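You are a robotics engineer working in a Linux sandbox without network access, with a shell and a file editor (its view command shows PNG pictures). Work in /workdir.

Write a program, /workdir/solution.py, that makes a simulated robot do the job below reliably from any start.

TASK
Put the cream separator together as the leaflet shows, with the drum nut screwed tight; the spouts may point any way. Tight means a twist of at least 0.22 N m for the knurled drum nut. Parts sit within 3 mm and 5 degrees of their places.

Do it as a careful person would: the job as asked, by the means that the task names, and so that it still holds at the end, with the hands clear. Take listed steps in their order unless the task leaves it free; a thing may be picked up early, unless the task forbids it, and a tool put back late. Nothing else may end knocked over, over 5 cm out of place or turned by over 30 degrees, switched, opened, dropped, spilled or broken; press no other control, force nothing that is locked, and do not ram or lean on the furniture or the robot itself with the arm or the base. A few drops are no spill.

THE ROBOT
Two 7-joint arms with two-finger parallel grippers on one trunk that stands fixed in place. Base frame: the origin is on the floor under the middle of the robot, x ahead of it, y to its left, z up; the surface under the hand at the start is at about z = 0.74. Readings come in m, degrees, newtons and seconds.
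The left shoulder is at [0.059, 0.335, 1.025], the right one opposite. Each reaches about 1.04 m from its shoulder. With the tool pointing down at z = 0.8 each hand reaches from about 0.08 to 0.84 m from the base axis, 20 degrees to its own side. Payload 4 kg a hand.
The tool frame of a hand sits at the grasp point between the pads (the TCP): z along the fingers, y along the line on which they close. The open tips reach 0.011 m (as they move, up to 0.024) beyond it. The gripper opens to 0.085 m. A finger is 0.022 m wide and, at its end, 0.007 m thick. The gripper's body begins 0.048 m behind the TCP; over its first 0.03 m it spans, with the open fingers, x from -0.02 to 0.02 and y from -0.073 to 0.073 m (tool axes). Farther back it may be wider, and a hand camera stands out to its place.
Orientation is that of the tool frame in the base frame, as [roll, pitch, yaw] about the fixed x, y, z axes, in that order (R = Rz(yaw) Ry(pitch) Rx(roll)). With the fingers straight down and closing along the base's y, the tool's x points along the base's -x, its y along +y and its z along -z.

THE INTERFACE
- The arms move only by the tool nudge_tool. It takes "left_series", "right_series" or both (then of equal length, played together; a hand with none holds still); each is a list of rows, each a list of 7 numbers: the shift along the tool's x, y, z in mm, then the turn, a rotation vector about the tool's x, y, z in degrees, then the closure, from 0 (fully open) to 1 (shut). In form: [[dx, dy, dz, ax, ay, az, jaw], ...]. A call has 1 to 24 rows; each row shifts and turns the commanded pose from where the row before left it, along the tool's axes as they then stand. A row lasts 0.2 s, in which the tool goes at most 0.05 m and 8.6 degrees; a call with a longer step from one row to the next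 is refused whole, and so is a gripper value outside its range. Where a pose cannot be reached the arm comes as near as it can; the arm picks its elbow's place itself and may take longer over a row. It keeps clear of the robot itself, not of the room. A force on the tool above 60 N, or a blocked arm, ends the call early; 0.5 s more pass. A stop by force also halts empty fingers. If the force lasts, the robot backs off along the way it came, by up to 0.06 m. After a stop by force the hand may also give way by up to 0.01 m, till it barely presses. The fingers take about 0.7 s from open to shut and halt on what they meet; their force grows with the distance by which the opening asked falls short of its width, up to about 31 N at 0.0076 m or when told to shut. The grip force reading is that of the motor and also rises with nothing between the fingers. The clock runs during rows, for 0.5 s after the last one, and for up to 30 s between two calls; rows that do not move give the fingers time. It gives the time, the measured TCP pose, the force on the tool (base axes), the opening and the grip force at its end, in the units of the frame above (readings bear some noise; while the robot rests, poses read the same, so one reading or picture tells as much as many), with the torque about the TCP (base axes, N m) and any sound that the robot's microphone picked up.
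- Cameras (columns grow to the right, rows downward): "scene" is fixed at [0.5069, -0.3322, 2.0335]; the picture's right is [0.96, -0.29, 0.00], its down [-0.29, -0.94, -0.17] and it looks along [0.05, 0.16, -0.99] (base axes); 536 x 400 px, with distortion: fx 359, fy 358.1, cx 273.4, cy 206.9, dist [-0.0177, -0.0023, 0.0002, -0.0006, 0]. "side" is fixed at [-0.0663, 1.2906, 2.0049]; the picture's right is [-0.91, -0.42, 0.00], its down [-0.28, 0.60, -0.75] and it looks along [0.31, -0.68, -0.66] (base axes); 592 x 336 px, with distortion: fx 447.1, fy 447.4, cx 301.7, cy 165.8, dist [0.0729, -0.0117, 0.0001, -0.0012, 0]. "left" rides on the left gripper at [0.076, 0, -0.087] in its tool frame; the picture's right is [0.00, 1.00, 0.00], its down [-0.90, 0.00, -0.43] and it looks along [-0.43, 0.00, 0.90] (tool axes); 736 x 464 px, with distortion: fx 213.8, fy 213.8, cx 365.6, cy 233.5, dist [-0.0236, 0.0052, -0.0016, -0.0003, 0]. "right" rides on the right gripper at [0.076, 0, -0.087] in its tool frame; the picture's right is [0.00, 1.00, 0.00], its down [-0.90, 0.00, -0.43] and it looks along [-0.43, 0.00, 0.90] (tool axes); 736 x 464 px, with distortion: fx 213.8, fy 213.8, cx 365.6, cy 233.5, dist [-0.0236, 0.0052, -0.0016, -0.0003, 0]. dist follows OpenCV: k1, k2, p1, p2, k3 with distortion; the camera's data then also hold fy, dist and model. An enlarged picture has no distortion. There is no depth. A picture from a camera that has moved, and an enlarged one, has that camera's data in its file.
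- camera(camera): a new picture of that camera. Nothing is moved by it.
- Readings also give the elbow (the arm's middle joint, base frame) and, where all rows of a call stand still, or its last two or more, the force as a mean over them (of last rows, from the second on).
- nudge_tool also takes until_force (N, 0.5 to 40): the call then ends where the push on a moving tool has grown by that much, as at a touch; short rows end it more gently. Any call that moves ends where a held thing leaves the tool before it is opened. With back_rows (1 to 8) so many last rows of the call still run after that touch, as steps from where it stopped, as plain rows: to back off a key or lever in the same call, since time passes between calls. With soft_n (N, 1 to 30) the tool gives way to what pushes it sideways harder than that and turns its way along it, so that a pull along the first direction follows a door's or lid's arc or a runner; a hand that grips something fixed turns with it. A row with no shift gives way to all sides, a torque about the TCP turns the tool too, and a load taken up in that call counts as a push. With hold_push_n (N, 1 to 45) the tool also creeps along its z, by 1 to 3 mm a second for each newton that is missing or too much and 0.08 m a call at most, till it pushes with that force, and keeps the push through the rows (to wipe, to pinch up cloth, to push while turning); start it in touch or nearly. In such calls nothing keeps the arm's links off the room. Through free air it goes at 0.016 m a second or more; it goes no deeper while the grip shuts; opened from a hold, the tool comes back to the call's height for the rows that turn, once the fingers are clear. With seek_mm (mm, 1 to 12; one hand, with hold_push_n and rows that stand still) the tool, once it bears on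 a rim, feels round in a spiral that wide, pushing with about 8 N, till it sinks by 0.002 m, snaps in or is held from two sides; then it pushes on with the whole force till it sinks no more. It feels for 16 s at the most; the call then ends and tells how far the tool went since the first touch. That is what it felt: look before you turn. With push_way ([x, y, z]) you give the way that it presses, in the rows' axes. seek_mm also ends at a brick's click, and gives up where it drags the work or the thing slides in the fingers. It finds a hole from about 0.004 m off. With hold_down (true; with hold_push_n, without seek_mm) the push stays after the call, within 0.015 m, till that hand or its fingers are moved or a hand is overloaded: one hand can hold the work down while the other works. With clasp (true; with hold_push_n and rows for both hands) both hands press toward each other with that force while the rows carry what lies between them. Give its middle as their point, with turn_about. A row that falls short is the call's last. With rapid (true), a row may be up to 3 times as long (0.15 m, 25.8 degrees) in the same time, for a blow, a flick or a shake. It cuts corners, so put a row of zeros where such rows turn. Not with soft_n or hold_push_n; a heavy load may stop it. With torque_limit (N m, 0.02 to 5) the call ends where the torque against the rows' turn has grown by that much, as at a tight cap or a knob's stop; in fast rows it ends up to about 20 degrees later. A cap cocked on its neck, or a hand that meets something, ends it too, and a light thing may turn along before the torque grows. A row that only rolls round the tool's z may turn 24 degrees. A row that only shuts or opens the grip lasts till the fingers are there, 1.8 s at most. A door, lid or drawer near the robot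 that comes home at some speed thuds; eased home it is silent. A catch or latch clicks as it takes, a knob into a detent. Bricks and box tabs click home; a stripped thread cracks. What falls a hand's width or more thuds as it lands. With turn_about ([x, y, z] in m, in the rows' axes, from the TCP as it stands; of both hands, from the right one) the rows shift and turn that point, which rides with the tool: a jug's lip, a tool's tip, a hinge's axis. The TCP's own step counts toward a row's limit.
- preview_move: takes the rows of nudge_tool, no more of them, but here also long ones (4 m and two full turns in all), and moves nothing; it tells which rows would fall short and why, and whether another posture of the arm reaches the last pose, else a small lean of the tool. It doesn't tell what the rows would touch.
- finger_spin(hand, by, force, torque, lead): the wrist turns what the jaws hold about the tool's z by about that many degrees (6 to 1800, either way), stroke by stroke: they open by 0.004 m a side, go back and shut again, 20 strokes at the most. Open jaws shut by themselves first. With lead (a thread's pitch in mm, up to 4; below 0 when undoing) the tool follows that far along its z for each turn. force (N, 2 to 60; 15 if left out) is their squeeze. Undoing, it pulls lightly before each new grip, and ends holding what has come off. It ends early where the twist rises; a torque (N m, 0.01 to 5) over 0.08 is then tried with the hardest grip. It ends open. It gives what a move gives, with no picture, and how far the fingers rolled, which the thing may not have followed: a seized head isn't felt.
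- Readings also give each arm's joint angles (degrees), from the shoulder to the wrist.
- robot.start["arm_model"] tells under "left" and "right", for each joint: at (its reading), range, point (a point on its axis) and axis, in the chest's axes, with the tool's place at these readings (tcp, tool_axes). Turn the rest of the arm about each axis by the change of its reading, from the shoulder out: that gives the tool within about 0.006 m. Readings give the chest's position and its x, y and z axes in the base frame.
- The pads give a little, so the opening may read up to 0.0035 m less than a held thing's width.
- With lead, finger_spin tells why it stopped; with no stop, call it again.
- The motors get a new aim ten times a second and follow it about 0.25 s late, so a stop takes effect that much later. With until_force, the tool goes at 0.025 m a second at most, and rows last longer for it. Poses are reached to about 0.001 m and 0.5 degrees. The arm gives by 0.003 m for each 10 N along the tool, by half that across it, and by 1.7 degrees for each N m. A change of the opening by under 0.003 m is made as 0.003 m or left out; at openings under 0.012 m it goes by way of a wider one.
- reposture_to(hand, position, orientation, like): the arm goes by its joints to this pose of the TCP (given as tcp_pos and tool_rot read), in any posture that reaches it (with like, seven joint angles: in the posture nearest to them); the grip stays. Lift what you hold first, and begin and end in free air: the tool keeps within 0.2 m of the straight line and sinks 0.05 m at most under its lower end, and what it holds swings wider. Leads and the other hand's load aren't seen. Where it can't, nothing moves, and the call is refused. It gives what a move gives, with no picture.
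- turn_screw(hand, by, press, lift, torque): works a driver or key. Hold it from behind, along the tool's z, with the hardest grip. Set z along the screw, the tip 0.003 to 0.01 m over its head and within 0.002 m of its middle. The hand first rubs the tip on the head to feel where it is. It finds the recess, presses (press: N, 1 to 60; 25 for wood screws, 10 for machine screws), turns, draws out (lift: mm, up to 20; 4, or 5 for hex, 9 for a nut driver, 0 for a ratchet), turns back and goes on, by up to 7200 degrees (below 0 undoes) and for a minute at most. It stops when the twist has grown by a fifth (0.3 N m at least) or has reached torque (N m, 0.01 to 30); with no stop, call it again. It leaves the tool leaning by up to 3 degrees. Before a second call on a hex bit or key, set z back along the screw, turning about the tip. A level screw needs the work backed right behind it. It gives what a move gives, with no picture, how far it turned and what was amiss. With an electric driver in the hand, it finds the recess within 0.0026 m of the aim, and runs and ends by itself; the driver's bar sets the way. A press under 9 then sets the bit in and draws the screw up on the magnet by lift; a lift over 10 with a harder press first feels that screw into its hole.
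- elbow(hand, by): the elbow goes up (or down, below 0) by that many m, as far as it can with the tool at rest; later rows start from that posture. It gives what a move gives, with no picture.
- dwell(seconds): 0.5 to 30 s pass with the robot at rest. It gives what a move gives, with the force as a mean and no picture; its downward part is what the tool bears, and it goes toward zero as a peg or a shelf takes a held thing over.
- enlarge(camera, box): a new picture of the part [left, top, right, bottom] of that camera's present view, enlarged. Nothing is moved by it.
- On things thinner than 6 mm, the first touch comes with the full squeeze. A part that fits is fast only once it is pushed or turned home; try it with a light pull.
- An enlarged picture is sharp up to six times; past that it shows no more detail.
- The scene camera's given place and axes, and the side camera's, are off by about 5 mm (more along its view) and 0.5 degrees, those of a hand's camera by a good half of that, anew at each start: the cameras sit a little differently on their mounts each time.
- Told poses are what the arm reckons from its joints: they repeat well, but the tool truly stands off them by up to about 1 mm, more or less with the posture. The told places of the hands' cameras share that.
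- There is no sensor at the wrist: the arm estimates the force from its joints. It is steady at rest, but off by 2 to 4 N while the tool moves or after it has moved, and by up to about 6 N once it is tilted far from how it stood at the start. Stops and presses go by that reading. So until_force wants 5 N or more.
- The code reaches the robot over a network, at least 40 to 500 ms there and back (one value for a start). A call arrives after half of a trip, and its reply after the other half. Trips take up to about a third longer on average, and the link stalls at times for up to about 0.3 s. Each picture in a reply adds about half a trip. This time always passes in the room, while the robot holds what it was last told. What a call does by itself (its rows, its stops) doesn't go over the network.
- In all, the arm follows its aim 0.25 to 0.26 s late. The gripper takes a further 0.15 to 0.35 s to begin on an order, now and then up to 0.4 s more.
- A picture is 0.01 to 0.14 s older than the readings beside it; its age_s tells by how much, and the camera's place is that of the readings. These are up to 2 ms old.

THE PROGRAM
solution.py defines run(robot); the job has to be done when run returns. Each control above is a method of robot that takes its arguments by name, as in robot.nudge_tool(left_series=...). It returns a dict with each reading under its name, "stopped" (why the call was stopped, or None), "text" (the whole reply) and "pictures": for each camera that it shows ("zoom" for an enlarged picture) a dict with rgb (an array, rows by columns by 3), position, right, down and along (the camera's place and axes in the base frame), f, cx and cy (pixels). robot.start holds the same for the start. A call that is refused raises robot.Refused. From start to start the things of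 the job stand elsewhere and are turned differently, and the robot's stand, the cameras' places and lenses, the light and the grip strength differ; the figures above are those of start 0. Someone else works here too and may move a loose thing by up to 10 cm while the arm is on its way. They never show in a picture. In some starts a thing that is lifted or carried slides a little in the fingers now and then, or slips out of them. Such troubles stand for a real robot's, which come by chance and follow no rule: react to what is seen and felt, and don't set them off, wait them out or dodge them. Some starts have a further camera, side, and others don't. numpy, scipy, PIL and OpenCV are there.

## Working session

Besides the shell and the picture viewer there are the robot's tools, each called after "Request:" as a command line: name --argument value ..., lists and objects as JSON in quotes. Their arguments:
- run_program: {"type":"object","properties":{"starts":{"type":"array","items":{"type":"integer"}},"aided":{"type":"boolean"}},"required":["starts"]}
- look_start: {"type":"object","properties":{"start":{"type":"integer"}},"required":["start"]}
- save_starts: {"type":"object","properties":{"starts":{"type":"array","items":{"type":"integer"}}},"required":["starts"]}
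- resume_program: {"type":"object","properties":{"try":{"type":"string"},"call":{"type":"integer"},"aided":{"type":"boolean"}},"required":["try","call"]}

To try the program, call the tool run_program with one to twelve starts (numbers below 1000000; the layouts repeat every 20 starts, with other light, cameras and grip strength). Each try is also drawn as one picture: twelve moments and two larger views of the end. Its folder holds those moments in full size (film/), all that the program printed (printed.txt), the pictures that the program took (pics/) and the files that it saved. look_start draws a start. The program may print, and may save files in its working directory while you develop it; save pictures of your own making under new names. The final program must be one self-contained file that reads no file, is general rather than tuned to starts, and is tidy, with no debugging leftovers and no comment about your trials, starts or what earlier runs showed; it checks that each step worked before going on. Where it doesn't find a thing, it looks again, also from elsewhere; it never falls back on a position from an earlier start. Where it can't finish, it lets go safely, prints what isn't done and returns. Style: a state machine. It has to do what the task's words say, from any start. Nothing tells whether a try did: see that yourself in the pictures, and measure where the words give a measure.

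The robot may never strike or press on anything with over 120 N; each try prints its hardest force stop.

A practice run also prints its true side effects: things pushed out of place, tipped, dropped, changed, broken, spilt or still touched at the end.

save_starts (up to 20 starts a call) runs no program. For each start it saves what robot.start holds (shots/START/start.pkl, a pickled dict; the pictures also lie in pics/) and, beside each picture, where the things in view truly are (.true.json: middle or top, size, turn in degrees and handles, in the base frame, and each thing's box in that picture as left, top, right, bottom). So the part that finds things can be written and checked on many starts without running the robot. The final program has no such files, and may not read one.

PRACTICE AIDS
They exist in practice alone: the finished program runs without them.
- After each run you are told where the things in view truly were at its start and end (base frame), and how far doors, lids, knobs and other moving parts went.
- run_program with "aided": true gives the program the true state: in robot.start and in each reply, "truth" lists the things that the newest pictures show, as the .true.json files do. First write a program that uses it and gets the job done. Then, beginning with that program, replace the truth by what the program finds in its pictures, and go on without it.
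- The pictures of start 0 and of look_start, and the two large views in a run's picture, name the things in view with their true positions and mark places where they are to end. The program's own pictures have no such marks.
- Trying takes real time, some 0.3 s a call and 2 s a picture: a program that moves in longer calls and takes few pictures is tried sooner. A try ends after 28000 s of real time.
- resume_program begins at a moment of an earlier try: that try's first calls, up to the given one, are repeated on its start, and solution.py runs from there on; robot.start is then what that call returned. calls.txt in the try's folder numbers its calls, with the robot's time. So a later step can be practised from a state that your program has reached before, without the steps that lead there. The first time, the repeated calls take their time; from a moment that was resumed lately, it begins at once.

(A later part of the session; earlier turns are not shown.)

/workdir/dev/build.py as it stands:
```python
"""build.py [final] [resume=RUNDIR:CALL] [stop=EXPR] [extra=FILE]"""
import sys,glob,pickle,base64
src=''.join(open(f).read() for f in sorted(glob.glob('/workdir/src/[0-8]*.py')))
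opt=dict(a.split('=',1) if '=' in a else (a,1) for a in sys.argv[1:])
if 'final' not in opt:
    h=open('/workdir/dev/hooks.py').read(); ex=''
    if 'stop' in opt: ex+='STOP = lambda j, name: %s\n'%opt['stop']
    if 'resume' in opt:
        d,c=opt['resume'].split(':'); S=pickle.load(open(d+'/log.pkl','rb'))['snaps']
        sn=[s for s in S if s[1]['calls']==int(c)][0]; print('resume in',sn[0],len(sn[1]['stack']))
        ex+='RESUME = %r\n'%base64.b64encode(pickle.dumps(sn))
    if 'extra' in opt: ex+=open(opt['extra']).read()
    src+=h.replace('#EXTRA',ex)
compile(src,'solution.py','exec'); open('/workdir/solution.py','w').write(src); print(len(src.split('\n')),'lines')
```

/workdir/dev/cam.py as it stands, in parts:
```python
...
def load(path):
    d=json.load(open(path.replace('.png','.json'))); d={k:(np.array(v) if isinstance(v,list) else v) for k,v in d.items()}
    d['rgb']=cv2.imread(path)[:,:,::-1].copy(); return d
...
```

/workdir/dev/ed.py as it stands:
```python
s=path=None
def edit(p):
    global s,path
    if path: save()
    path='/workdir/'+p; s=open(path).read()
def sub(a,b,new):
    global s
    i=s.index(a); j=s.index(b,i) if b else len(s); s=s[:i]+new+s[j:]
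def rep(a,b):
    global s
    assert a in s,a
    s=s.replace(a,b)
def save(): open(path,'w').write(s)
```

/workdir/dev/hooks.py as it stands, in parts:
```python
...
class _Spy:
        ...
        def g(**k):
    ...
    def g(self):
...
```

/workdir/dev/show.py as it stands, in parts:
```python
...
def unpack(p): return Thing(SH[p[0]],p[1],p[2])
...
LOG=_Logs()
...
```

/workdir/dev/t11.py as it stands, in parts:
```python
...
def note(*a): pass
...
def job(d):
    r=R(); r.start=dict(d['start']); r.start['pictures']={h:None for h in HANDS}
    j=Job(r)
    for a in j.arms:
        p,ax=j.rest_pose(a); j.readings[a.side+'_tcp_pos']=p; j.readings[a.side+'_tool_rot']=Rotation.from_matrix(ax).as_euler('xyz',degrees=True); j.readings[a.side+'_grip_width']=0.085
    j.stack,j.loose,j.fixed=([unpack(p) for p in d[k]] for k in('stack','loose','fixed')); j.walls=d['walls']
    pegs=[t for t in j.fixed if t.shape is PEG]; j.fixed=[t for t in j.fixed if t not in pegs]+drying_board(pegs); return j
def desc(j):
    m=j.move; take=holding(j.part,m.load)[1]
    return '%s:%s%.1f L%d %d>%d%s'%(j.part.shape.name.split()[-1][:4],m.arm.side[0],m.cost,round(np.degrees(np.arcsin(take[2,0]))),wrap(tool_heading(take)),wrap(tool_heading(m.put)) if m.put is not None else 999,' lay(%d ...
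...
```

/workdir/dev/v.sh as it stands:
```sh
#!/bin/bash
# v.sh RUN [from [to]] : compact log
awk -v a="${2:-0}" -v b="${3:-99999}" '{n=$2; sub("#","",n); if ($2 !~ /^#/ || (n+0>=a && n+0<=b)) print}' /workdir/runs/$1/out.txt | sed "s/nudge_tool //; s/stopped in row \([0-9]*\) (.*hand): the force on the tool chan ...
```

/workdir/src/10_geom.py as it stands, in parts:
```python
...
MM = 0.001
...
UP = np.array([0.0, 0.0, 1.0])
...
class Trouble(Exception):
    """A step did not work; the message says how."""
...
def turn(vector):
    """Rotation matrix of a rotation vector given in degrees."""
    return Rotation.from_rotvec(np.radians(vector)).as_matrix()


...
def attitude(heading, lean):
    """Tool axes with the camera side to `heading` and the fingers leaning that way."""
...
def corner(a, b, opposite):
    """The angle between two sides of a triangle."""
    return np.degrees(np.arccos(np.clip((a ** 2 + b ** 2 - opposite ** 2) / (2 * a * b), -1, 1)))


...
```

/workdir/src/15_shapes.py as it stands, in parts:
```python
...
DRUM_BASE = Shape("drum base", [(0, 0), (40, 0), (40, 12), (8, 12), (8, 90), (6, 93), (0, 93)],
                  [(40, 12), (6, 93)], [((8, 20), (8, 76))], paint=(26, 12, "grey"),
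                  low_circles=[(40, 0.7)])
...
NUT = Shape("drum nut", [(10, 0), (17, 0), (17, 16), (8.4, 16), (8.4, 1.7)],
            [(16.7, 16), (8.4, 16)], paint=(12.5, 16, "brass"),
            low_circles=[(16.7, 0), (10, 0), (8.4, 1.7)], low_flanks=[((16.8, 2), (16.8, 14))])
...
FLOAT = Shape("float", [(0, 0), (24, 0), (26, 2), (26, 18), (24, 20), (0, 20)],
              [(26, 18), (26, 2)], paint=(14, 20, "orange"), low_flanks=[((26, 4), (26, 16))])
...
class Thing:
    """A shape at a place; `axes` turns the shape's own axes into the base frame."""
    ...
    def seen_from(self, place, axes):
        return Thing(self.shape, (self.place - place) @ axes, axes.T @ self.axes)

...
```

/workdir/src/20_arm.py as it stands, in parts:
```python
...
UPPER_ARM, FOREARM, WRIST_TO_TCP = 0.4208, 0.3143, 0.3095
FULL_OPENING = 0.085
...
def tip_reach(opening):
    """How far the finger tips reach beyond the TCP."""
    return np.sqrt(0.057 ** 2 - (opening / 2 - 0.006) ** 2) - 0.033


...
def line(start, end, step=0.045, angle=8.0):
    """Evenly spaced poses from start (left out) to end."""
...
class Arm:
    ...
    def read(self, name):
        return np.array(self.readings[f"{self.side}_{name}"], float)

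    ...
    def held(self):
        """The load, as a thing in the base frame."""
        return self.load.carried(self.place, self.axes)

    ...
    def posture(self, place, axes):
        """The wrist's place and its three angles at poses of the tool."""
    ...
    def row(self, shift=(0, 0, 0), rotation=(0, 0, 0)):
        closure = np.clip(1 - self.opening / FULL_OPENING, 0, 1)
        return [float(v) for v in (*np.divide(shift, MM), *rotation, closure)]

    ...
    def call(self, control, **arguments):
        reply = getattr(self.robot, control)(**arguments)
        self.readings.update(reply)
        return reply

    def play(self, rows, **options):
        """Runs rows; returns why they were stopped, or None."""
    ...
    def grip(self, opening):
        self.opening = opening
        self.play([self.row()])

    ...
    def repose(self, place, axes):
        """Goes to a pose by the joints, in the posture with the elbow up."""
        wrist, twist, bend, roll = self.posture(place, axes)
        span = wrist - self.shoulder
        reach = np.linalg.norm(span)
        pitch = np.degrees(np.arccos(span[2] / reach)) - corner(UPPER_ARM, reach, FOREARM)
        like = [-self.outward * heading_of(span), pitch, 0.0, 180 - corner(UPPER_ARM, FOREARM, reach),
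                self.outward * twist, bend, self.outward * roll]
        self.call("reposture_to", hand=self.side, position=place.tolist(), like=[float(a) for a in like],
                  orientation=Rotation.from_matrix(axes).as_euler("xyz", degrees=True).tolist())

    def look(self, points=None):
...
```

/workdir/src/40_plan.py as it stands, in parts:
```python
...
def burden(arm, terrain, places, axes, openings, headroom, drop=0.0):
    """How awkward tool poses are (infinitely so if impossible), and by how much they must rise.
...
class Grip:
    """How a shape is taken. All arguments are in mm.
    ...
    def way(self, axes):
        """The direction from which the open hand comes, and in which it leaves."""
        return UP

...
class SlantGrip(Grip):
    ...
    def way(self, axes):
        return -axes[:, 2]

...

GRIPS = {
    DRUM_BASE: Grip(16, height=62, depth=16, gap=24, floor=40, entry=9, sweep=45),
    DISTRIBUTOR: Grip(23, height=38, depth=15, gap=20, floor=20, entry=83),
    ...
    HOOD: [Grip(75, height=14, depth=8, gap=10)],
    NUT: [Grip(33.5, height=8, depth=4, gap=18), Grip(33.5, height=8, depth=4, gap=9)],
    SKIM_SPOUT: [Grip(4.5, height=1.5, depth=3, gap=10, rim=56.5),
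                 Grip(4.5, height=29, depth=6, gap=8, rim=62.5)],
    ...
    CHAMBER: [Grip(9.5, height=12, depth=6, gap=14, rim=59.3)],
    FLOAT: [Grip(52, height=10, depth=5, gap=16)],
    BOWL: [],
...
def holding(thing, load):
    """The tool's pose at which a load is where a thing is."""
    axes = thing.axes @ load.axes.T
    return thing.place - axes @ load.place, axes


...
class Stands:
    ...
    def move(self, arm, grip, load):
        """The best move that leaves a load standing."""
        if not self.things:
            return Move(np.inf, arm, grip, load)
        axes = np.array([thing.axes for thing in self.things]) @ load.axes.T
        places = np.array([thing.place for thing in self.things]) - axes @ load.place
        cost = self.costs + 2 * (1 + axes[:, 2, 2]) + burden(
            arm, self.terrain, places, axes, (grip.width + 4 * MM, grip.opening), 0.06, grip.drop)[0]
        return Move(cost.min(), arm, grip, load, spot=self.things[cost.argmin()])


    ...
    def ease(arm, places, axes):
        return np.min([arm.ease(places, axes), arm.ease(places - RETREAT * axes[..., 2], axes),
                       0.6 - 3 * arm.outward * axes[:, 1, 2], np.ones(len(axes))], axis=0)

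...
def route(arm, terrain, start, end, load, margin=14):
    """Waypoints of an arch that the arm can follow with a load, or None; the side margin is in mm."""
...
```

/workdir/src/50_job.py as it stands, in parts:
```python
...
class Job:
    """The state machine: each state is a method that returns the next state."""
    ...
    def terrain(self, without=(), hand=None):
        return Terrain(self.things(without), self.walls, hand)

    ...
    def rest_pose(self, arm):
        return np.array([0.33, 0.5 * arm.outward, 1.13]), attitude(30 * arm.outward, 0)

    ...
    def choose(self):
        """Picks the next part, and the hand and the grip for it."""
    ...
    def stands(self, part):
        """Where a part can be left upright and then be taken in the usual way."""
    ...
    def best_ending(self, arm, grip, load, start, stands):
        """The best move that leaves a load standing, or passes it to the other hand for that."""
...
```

```bash
cd /workdir && cat > /tmp/e.py <<'E'
exec(open('/workdir/dev/ed.py').read())
edit('src/40_plan.py')
rep('''GRIPS = {
    DRUM_BASE: Grip(16, height=62''','''class FaceGrip(Grip):
    """The pads close on the two flat faces of a part that lies on its side."""

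    def loads(self, shape):
        for side in (-1, 1):
            axes = turn([90 * side, 0, 0])
            place = self.height * UP + (self.depth - tip_reach(self.width)) * axes[:, 2]
            yield Thing(shape, np.zeros(3)).seen_from(place, axes), 0


GRIPS = {
    DRUM_BASE: Grip(16, height=62''')
rep('''    NUT: [Grip(33.5, height=8, depth=4, gap=18), Grip(33.5, height=8, depth=4, gap=9)],
''','''    NUT: [Grip(33.5, height=8, depth=4, gap=18), Grip(33.5, height=8, depth=4, gap=9),
          FaceGrip(16, height=8, depth=5, gap=12)],
''')
rep('''    FLOAT: [Grip(52, height=10, depth=5, gap=16)],''','''    FLOAT: [Grip(52, height=10, depth=5, gap=16), FaceGrip(20, height=10, depth=0, gap=12)],''')
edit('src/20_arm.py')
rep('''        """Goes to a pose by the joints, in the posture with the elbow up."""''','''        """Goes to a pose by the joints, in the posture with the elbow up, if the robot finds a way."""''')
rep('''        self.call("reposture_to", hand=self.side, position=place.tolist(), like=[float(a) for a in like],
                  orientation=Rotation.from_matrix(axes).as_euler("xyz", degrees=True).tolist())
''','''        with suppress(self.robot.Refused):
            self.call("reposture_to", hand=self.side, position=place.tolist(), like=[float(a) for a in like],
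                      orientation=Rotation.from_matrix(axes).as_euler("xyz", degrees=True).tolist())
''')
edit('src/50_job.py')
rep('''        return np.array([0.33, 0.5 * arm.outward, 1.13]), attitude(30 * arm.outward, 0)''',
'''        """Out of the other arm's way, with the upper arm leaning forward so that it does not flip."""
        return np.array([0.42, 0.52 * arm.outward, 1.11]), attitude(30 * arm.outward, 0)''')
save()
E
python3 /tmp/e.py; cat > dev/t55.py <<'E'
"""plan at a CHOOSE snapshot"""
exec(open('/workdir/dev/t11.py').read().split("if __file__")[0])
run='runs/'+sys.argv[1]; d=[s for n,s in LOG[run]['snaps'] if n=='CHOOSE' and s['calls']==int(sys.argv[2])][0]
j=job(d); t=time.time(); print(j.choose(),desc(j),j.move.grip.width,type(j.move.grip).__name__,time.time()-t)
m=j.move; pl,ax=holding(j.part,m.load); e=j.best_ending(m.arm,m.grip,m.load,(pl+0.04*UP,ax),j.stands(j.part)); print(e.cost,e.spot.place,e.onward and (e.onward.grip.height,e.onward.load.axes[:,2]))
a=j.arms[0]; w=j.rest_pose(a)[0]+WRIST_TO_TCP*UP-a.shoulder; r=np.linalg.norm(w); print('pitch',np.degrees(np.arccos(w[2]/r))-corner(UPPER_ARM,r,FOREARM),a.ease(*j.rest_pose(a)))
E
python3 dev/t55.py 056_start168 303; python3 dev/t55.py 056_start168 307; python3 dev/build.py resume=runs/056_start168:303
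```

```text
State.TAKE nut:r7.9 L-47 134>999 0.016 FaceGrip 1.5792996883392334
1.0441865449061667 [0.4448 0.0531 0.9258] (np.float64(0.012), array([ 0.,  0., -1.]))
pitch 12.25521480789564 2.166081463292864
State.TAKE nut:r7.8 L-45 134>999 0.016 FaceGrip 1.5664725303649902
0.6404401532695787 [0.6054 0.0458 0.8655] (np.float64(0.012), array([-0.342 ,  0.    , -0.9397]))
pitch 12.25521480789564 2.166081463292864
resume in CHOOSE 13
2425 lines
```

```bash
cd /workdir && python3 dev/build.py resume=runs/056_start168:303 "stop=len(j.stack)>=14"
```

```text
resume in CHOOSE 13
2426 lines
```

Request:
resume_program --try "056_start168" --call 303

```text
start 168: the program ran to its end; ended at 1147 s after 221 calls; force stops 0; side effects: none; picture: runs/057_start168/film.png
truly, at the start (base frame, m): separator motor base middle [0.501, -0.173, 0.796], turned -75.0 degrees; drum base middle [0.325, 0.036, 0.787], turned -74.0 degrees; brass distributor middle [0.259, -0.08, 0.768], turned 40.0 degrees; cone disc middle [0.359, 0.361, 0.771], turned -101.0 degrees; cone disc middle [0.342, 0.274, 0.771], turned -101.0 degrees; cone disc middle [0.326, 0.188, 0.771], turned -101.0 degrees; cone disc middle [0.446, 0.344, 0.771], turned -101.0 degrees; cone disc middle [0.429, 0.258, 0.771], turned -101.0 degrees; cone disc middle [0.412, 0.171, 0.771], turned -101.0 degrees; cone disc middle [0.532, 0.327, 0.771], turned -101.0 degrees; cone disc middle [0.515, 0.241, 0.771], turned -101.0 degrees; blue parting cone middle [0.498, 0.154, 0.776], turned -101.0 degrees; drum hood middle [0.321, -0.233, 0.774], turned 128.0 degrees; white skim spout middle [0.323, -0.453, 0.756], turned -5.0 degrees; yellow cream spout middle [0.743, -0.229, 0.756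], turned 96.0 degrees; float chamber middle [0.503, -0.479, 0.774], turned 103.0 degrees
truly, at the end (base frame, m): separator motor base middle [0.501, -0.173, 0.796], turned -75.0 degrees; drum base middle [0.501, -0.173, 0.875], turned -79.0 degrees; brass distributor middle [0.501, -0.173, 0.869], turned 34.0 degrees; cone disc middle [0.501, -0.172, 0.879], turned 34.0 degrees; cone disc middle [0.501, -0.172, 0.867], turned -111.0 degrees; cone disc middle [0.501, -0.172, 0.856], turned -103.0 degrees; cone disc middle [0.5, -0.173, 0.875], turned -110.0 degrees; cone disc middle [0.501, -0.173, 0.864], turned -120.0 degrees; cone disc middle [0.501, -0.173, 0.852], turned -102.0 degrees; cone disc middle [0.501, -0.173, 0.871], turned -116.0 degrees; cone disc middle [0.501, -0.173, 0.86], turned -114.0 degrees; blue parting cone middle [0.501, -0.172, 0.888], turned -105.0 degrees; drum hood middle [0.501, -0.173, 0.875], turned 123.0 degrees; white skim spout middle [0.323, -0.453, 0.756], turned -5.0 degrees; yellow cream spout middle [0.743, -0.229, 0.756], turned 96.0 degrees; float chamber middle [0.503, -0.479, 0.774], turned 103.0 degrees
stack 14 ['#338 the drum nut lies otherwise than it seemed to', '#370 the drum nut cannot be stood upright from this grip', '#416 the right  row 6 (right hand): the held thing left the tool; the comma']
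```

```bash
cd /workdir; bash dev/v.sh 057_start168 303 440 | grep -E "== (TAKE|HAND|LAY|SET|SEARCH|FIT|SCREW)|TROUBLE|drum nut \[" | cut -c1-150; bash dev/v.sh 057_start168 334 338 | grep see | cut -c1-120
```

```text
 647.1 #303 == TAKE 13 drum nut at [416.13 -113.17 757.99] tilt 88 right cost 7.51 lean -47 take 134 w16 h8 RESCUE
 667.8 #314 == SET_DOWN 13 
 669.2 #316 == HAND_OVER 13 right cost 1.0 spot [445.94 52.66 925.8] tool z [0.26 0.23 -0.94]
 692.7 #327 == SET_DOWN 13 
 694.0 #329 == LAY 13 left cost 0.4 spot [590. 160. 740.] tool z [0.07 -0.01 -1.]
 714.7 #336 == TAKE 13 drum nut at [590. 160. 740.] tilt 0 left cost 0.49 lean 10 take -50 w34 h12 put -50
 716.8 #338 TROUBLE 4 the drum nut lies otherwise than it seemed to
 719.7 #340 == TAKE 13 drum nut at [590.49 160.03 756.] tilt 180 left cost 6.00 lean -0 take -20 w34 h8 RESCUE
 732.0 #348 == SET_DOWN 13 
 733.4 #350 == HAND_OVER 13 left cost 0.1 spot [624.98 6.92 953.81] tool z [-0.09 -0.98 -0.15]
 763.9 #363 == SET_DOWN 13 
 779.7 #370 TROUBLE 5 the drum nut cannot be stood upright from this grip
 782.1 #372 == SEARCH 13 
 796.9 #377 == TAKE 13 drum nut at [558.63 81.95 756.] tilt 180 right cost 6.73 lean 15 take -5 w34 h8 RESCUE
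 814.0 #385 == SET_DOWN 13 
 815.3 #387 == HAND_OVER 13 right cost 0.1 spot [550.05 104.16 886.72] tool z [-0.42 0.89 -0.15]
 840.7 #398 == SET_DOWN 13 
 842.1 #400 == LAY 13 left cost 0.5 spot [440. 40. 740.] tool z [-0.23 0.24 -0.94]
 861.5 #407 == TAKE 13 drum nut at [440. 40. 740.] tilt 0 right cost 0.82 lean 0 take 45 w34 h12 put 45
 881.8 #416 TROUBLE 7 the right arm did not get where it was sent: stopped in row 6 (right hand): the held thing left the tool; the commanded pose is 
 885.2 #419 == SEARCH 13 
 894.9 #423 drum nut [438 5 740]
 894.9 #423 == TAKE 13 drum nut at [437.84 5.4 739.81] tilt 0 right cost 0.60 lean -10 take 20 w34 h12 put 20
 911.9 #431 == FIT 13 
 916.4 #435 == SCREW 13 
 716.8 #338 see drum nut 1 sup 0.74 n 45 [0.49 0.03 0.1 0. 0. 0.]
 716.8 #338 TROUBLE 4 the drum nut lies otherwise than it seemed to
```

```bash
cd /workdir && bash dev/v.sh 057_start168 350 367 | cut -c1-140 | grep -vE "^ *[0-9.]+ #35[1-4] "; cat > dev/t56.py <<'E'
exec(open('/workdir/dev/t11.py').read().split("if __file__")[0])
run='runs/'+sys.argv[1]; call=int(sys.argv[2]); d=[s for n,s in LOG[run]['snaps'] if n=='SET_DOWN' and s['calls']==call][0]
j=job(d); m=d['move']; arm=j.arms[m[0]]; g=Grip(1,1,1,1); g.__dict__.update(m[4]); arm.opening=d['arms'][m[0]][2]
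v=[v for v in LOG[run]['views'] if v['call']>call][0]; p,ax,w=v['tool']
j.readings[arm.side+'_grip_width']=w
j.part=unpack(d['part']); st=j.stands(j.part)
for name,load in (('planned',unpack(m[1])),('taken',unpack(d['arms'][m[0]][3])),('seen',unpack(v['seen'][-1]['after'][0]).seen_from(p,ax))):
    mv=st.move(arm,g,load); print(name,load.place*1e3,load.axes[:,2],mv.cost,mv.spot.place,holding(mv.spot,load)[1][:,2], route(arm,st.terrain,(p,ax),holding(mv.spot,load),load) is not None)
print(g.__dict__, arm.posture(p,ax), arm.ease(p,ax))
E
python3 dev/t56.py 057_start168 363
```

```text
 733.4 #350 see drum nut 1 sup 0.71 n 68 [0.05 0.2 -0.11 -1.08 -0.22 -0.]
 733.4 #350 see drum nut 1 sup 0.72 n 69 [-0.08 0.19 0.03 -0.78 -0.14 0.]
 733.4 #350 see drum nut 1 sup 0.75 n 72 [0.11 0.2 -0.23 -1.15 0.06 -0.02]
 733.4 #350 == HAND_OVER 13 left cost 0.1 spot [624.98 6.92 953.81] tool z [-0.09 -0.98 -0.15]
 750.9 #355 see drum nut 1 sup 0.74 n 45 [0.76 0.4 -1.92 1.08 0.97 0.]
 754.6 #356 . r n=7 U8 p=[629.2 -46.8 953.1] f=[0.6 -2.3 4.6] w=51.7 j=[-5 68 -6 69 -78 92 82] 
 754.6 #357 see drum nut 1 sup 0.74 n 45 [0.19 -0.03 0.08 -0.02 -0.25 0.]
 757.0 #358 . r n=3 U8 p=[625.7 -18.4 952.8] f=[0.5 -2.2 6.] w=51.7 j=[-3 68 -7 70 -80 89 82] 
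 757.0 #359 see drum nut 1 sup 0.79 n 48 [-0.06 0.13 0.58 -0.23 0.1 0.]
 758.3 #360 . r n=1 U8 p=[626.1 -17.4 951.7] f=[1.3 -2.1 5.4] w=51.7 j=[-3 68 -7 70 -80 89 83] 
 759.8 #361 . r n=1 p=[626.4 -18.3 952.6] f=[1.6 -3.1 7.6] w=33.3 j=[-3 68 -8 69 -80 90 82] 
 761.4 #362 . l n=1 p=[625.7 17.1 956.4] f=[1.1 2.1 -0.5] w=51.7 j=[-1 62 -4 72 -78 85 -36] 
 763.9 #363 . l n=9 p=[634.4 105.9 969.1] f=[1.7 2. -1.1] w=51.7 j=[-9 62 -3 69 -73 93 -38] 
 763.9 #363 == SET_DOWN 13 
 765.2 #364 . r n=3 p=[626.1 -17.6 972.5] f=[1.3 -2.4 4.1] w=33.3 j=[-3 66 -8 70 -80 89 81] 
 765.2 #365 see drum nut 1 sup 0.73 n 35 [0.74 0.32 -1.13 -0.02 0.47 -0.03]
 765.2 #365 see drum nut 1 sup 0.73 n 35 [0.92 0.3 -1.38 -0.04 0.69 -0.13]
 765.2 #365 see drum nut 1 sup 0.75 n 36 [1.45 0.29 -2.03 0.06 1.02 -0.56]
 772.1 #366 . l n=20 p=[420.9 519.1 1110.1] f=[0.3 2.2 -2.] w=51.7 j=[-16 13 16 80 -4 87 1] 
 774.7 #367 . r n=9 p=[590.7 -38.7 913.6] f=[1.7 -0.7 6.2] w=33.3 j=[-5 69 -6 77 -78 90 92] 
planned [ 2.0706  0.     26.7045] [-0.2588  0.     -0.9659] 0.413245201703597 [ 0.59 -0.29  0.74] [-0.2588 -0.     -0.9659] True
taken [ 1.4981 -0.0123 26.9525] [-0.2555  0.0003 -0.9668] 0.4116430419709896 [ 0.59 -0.29  0.74] [-0.2555  0.0016 -0.9668] True
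seen [ 3.162  0.247 24.899] [-0.2726  0.0042 -0.9621] inf [ 0.44 -0.05  0.74] [-0.2633  0.0711 -0.9621] True
{'width': np.float64(0.0335), 'height': np.float64(0.008), 'depth': np.float64(0.004), 'entry': np.float64(0.0), 'rim': np.float64(0.0), 'drop': np.float64(0.0), 'floor': None, 'opening': 0.051500000000000004, 'closed': 0.0, 'sweep': 0, 'loose': np.float64(0.043500000000000004), 'doubt': np.float64(0.0015)} (array([ 0.6629, -0.3243,  0.9756]), np.float64(85.43091766096963), np.float64(93.71161051763605), np.float64(-80.79610012115994)) 0.9892270584757593
```

```bash
cd /workdir && cat > /tmp/e.py <<'E'
exec(open('/workdir/dev/ed.py').read())
edit('src/40_plan.py')
rep('''        """The best move that leaves a load standing."""''','''        """The best move that leaves a load standing; if need be, it is let go just over the table."""''')
rep('''        cost = self.costs + 2 * (1 + axes[:, 2, 2]) + burden(
            arm, self.terrain, places, axes, (grip.width + 4 * MM, grip.opening), 0.06, grip.drop)[0]
''','''        cost, rise = burden(arm, self.terrain, places, axes, (grip.width + 4 * MM, grip.opening), 0.06,
                            grip.drop + 3 * MM)
        cost += self.costs + 2 * (1 + axes[:, 2, 2]) + 1000 * np.maximum(rise - grip.drop, 0)
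''')
save()
E
python3 /tmp/e.py; python3 dev/t56.py 057_start168 363 | head -3; python3 dev/build.py resume=runs/056_start173:471
```

```text
planned [ 2.0706  0.     26.7045] [-0.2588  0.     -0.9659] 0.413245201703597 [ 0.59 -0.29  0.74] [-0.2588 -0.     -0.9659] True
taken [ 1.4981 -0.0123 26.9525] [-0.2555  0.0003 -0.9668] 0.4116430419709896 [ 0.59 -0.29  0.74] [-0.2555  0.0016 -0.9668] True
seen [ 3.162  0.247 24.899] [-0.2726  0.0042 -0.9621] 1.4521929036626156 [ 0.59 -0.29  0.74] [-0.2727  0.0005 -0.9621] True
resume in CHOOSE 19
2426 lines
```

Request:
resume_program --try "056_start173" --call 471

```text
start 173: the program ran to its end; ended at 1015 s after 27 calls; force stops 0; side effects: none; picture: runs/058_start173/film.png
truly, at the start (base frame, m): separator motor base middle [0.535, -0.103, 0.796], turned -89.0 degrees; drum base middle [0.36, 0.055, 0.787], turned -90.0 degrees; brass distributor middle [0.376, -0.039, 0.768], turned 152.0 degrees; cone disc middle [0.364, 0.34, 0.771], turned -95.0 degrees; cone disc middle [0.357, 0.252, 0.771], turned -95.0 degrees; cone disc middle [0.35, 0.165, 0.771], turned -95.0 degrees; cone disc middle [0.452, 0.333, 0.771], turned -95.0 degrees; cone disc middle [0.445, 0.245, 0.771], turned -95.0 degrees; cone disc middle [0.438, 0.158, 0.771], turned -95.0 degrees; cone disc middle [0.54, 0.326, 0.771], turned -95.0 degrees; cone disc middle [0.532, 0.238, 0.771], turned -95.0 degrees; blue parting cone middle [0.525, 0.151, 0.776], turned -95.0 degrees; drum hood middle [0.359, -0.139, 0.774], turned 23.0 degrees; white skim spout middle [0.38, -0.411, 0.756], turned -177.0 degrees; yellow cream spout middle [0.659, -0.271, 0.756], turned 90.0 degrees; float chamber middle [0.531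, -0.462, 0.774], turned -89.0 degrees
truly, at the end (base frame, m): separator motor base middle [0.535, -0.103, 0.796], turned -89.0 degrees; drum base middle [0.535, -0.103, 0.875], turned -93.0 degrees; brass distributor middle [0.535, -0.103, 0.869], turned 141.0 degrees; cone disc middle [0.535, -0.102, 0.879], turned 104.0 degrees; cone disc middle [0.535, -0.102, 0.867], turned -96.0 degrees; cone disc middle [0.535, -0.103, 0.856], turned -98.0 degrees; cone disc middle [0.535, -0.103, 0.875], turned -106.0 degrees; cone disc middle [0.535, -0.102, 0.864], turned -101.0 degrees; cone disc middle [0.535, -0.103, 0.852], turned -100.0 degrees; cone disc middle [0.535, -0.103, 0.871], turned -101.0 degrees; cone disc middle [0.535, -0.103, 0.86], turned -102.0 degrees; blue parting cone middle [0.535, -0.103, 0.888], turned -100.0 degrees; drum hood middle [0.534, -0.102, 0.875], turned 16.0 degrees; white skim spout middle [0.534, -0.074, 0.862], turned -179.0 degrees; yellow cream spout middle [0.558, -0.101, 0.888], turned 96.0 degrees; float chamber middle [0.535, -0.102, 0.932], turned -91.0 degrees
stack 20
```

```bash
cd /workdir && bash dev/v.sh 058_start173 | grep -v " see " | cut -c1-170 | sed "s/{'like.*}//" | head -24; grep -E " l n=|reposture_to l" runs/056_start173/out.txt | awk '{n=$2; sub("#","",n); if (n+0<473) print}' | tail -3 | sed 's/  */ /g; s/ tq=\[[^]]*\]//' | sed "s/{'like.*}//" | cut -c1-170
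```

```text
 938.4 #471 == CHOOSE 19 
 938.4 #471 == TAKE 19 tap at [758.35 -335.63 752.92] tilt 93 left cost 0.79 lean 45 take -15 w42 h112 put 80
 944.3 #472 . r n=17 p=[419.7 -520.7 1110.] f=[-0.5 -1.1 -0.6] w=22.5 j=[-16 13 15 80 -3 88 2] 
 952.2 #473 . l n=24 p=[591.2 -144.6 1152.2] f=[2.7 -0.7 1.] w=60.1 j=[-93 -40 -115 74 -13 34 12] 
 957.6 #474 . l n=24 p=[634.6 -309.4 830.7] f=[0.1 -0.8 -0.3] w=60.1 j=[-107 -78 -121 45 -35 35 -26] 
 958.9 #475 . l n=3 p=[640.7 -303.7 794.7] f=[0.1 -1. 0.3] w=60.1 j=[-109 -81 -120 41 -37 37 -34] 
 962.0 #476 . elbow l n=0 {'by': 0.2} p=[640.6 -303.7 794.9] f=[1.5 -2.4 0.5] w=60.1 j=[-120 -73 -164 42 28 34 -64] 
 964.6 #478 . l n=5 U8 p=[641.7 -304.3 765.3] f=[1.3 -2.7 0.2] w=60.1 j=[-118 -77 -155 40 15 33 -60] 
 966.7 #480 . l n=1 p=[641.2 -304.1 765.2] f=[1.5 -2.9 0.6] w=44.1 j=[-117 -77 -155 40 15 33 -60] 
 966.7 #480 == LIFT 19 
 968.1 #481 . l n=4 p=[641.4 -304.8 777.4] f=[1.4 -1.2 -0.6] w=44.1 j=[-117 -76 -155 40 14 34 -59] 
 968.1 #481 == CARRY 19 
 975.8 #482 . l n=24 p=[653.5 -255. 1151.] f=[2.3 -1.8 0.3] w=44.1 j=[-114 -45 -151 56 28 30 -30] 
 981.2 #483 . l n=24 p=[440.6 447.8 1109.9] f=[1.4 -2.1 0.6] w=44.1 j=[-147 -8 -131 92 8 73 1] 
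 982.9 #484 . l n=5 p=[416.1 521.4 1106.5] f=[0.1 -2. -1.] w=44.1 j=[-168 -21 -115 80 -20 91 21] 
 983.7 #485 . l n=1 p=[418.6 520.9 1109.8] f=[-1.5 -1.1 -2.2] w=44.1 j=[-168 -22 -115 79 -20 92 20] 
 983.7 #485 REFUSED reposture_to it found no way there; nothing moved
 989.4 #486 . l n=24 p=[585.7 21.3 1210.6] f=[-0.3 -1.4 1.] w=44.1 j=[-144 -32 -125 56 -69 97 -59] 
 991.7 #487 . l n=8 p=[537.1 -85.3 1142.4] f=[1. 0.3 1.2] w=44.1 j=[-141 -40 -133 59 -76 98 -84] 
 993.8 #488 . elbow l n=0 {'by': 0.2} p=[537.1 -85.5 1143.7] f=[0.1 -0.8 0.7] w=44.1 j=[-156 -35 -167 60 -56 86 -89] 
 993.8 #488 == FIT 19 
 996.4 #490 . l n=4 U8 p=[538.7 -84.4 1108.3] f=[-0.1 0.2 0.4] w=44.1 j=[-152 -36 -159 64 -61 86 -83] 
 999.7 #492 . l n=11 U8 p=[538.3 -84.3 1085.3] f=[-0.6 0.3 5.9] w=44.1 j=[-145 -39 -144 67 -69 89 -78] 
1001.3 #493 . l n=1 p=[538.4 -84.3 1085.3] f=[-0.4 0.2 1.7] w=52.7 j=[-145 -39 -144 66 -69 89 -78] 
 906.8 #454 . nudge_tool l n=24 p=[ 800.4 -138.3 1103. ] f=[ 3.1 -1.6 1. ] w=60.1 j=[ 19 52 -42 52 68 35 -62] 
 912.9 #455 . nudge_tool l n=24 p=[ 432.9 432. 1104.2] f=[-0.6 -1.1 0.4] w=60.1 j=[-74 12 -72 91 14 76 -16] 
 914.4 #456 . nudge_tool l n=4 p=[ 329.2 500. 1131.2] f=[-0.4 -0.2 -0.1] w=60.1 j=[-98 6 -71 89 5 89 -3] 
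```

```bash
cd /workdir && cp -r src backup/src_j && cat > dev/x_dropN.py <<'E'
_LEFT = {5: 1, 8: 1, 13: 5, 19: 3}
_fr = Job.follow_route
def _fr2(self, arm, place, axes, step=0.045):
    rnd = _J.setdefault("rnd", np.random.default_rng(int(abs(self.stack[0].place[0]) * 1e7) % 100000)) if self.stack else None
    k = len(self.stack)
    if _J.get("state") == "CARRY" and arm.load and _LEFT.get(k):
        _LEFT[k] -= 1
        poses, last = [], (arm.place, arm.axes)
        for w in route(arm, self.terrain(), last, (place, axes), arm.load):
            poses += line(last, w, step); last = w
        rows = arm.rows(poses); n = max(int(rnd.uniform(0.1, 0.7) * len(rows)), 1)
        jaw = float(np.clip(1 - (arm.width + 0.012) / FULL_OPENING, 0, 1))
        rows = rows[:n] + [r[:6] + [jaw] for r in rows[n:n + 2]]
        cut = max(len(rows) - 24, 0)
        if cut: arm.play(rows[:cut])
        arm.play(rows[cut:]); arm.opening = arm.width + 0.004; arm.play([arm.row()])
        note("DROP", arm.load.shape.name, "%d/%d" % (n, len(poses)), arm.held.place * 1000)
        self.setbacks = 0
        raise Trouble("D")
    return _fr(self, arm, place, axes, step)
Job.follow_route = _fr2
E
python3 dev/build.py extra=dev/x_dropN.py
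```

```text
2446 lines
```

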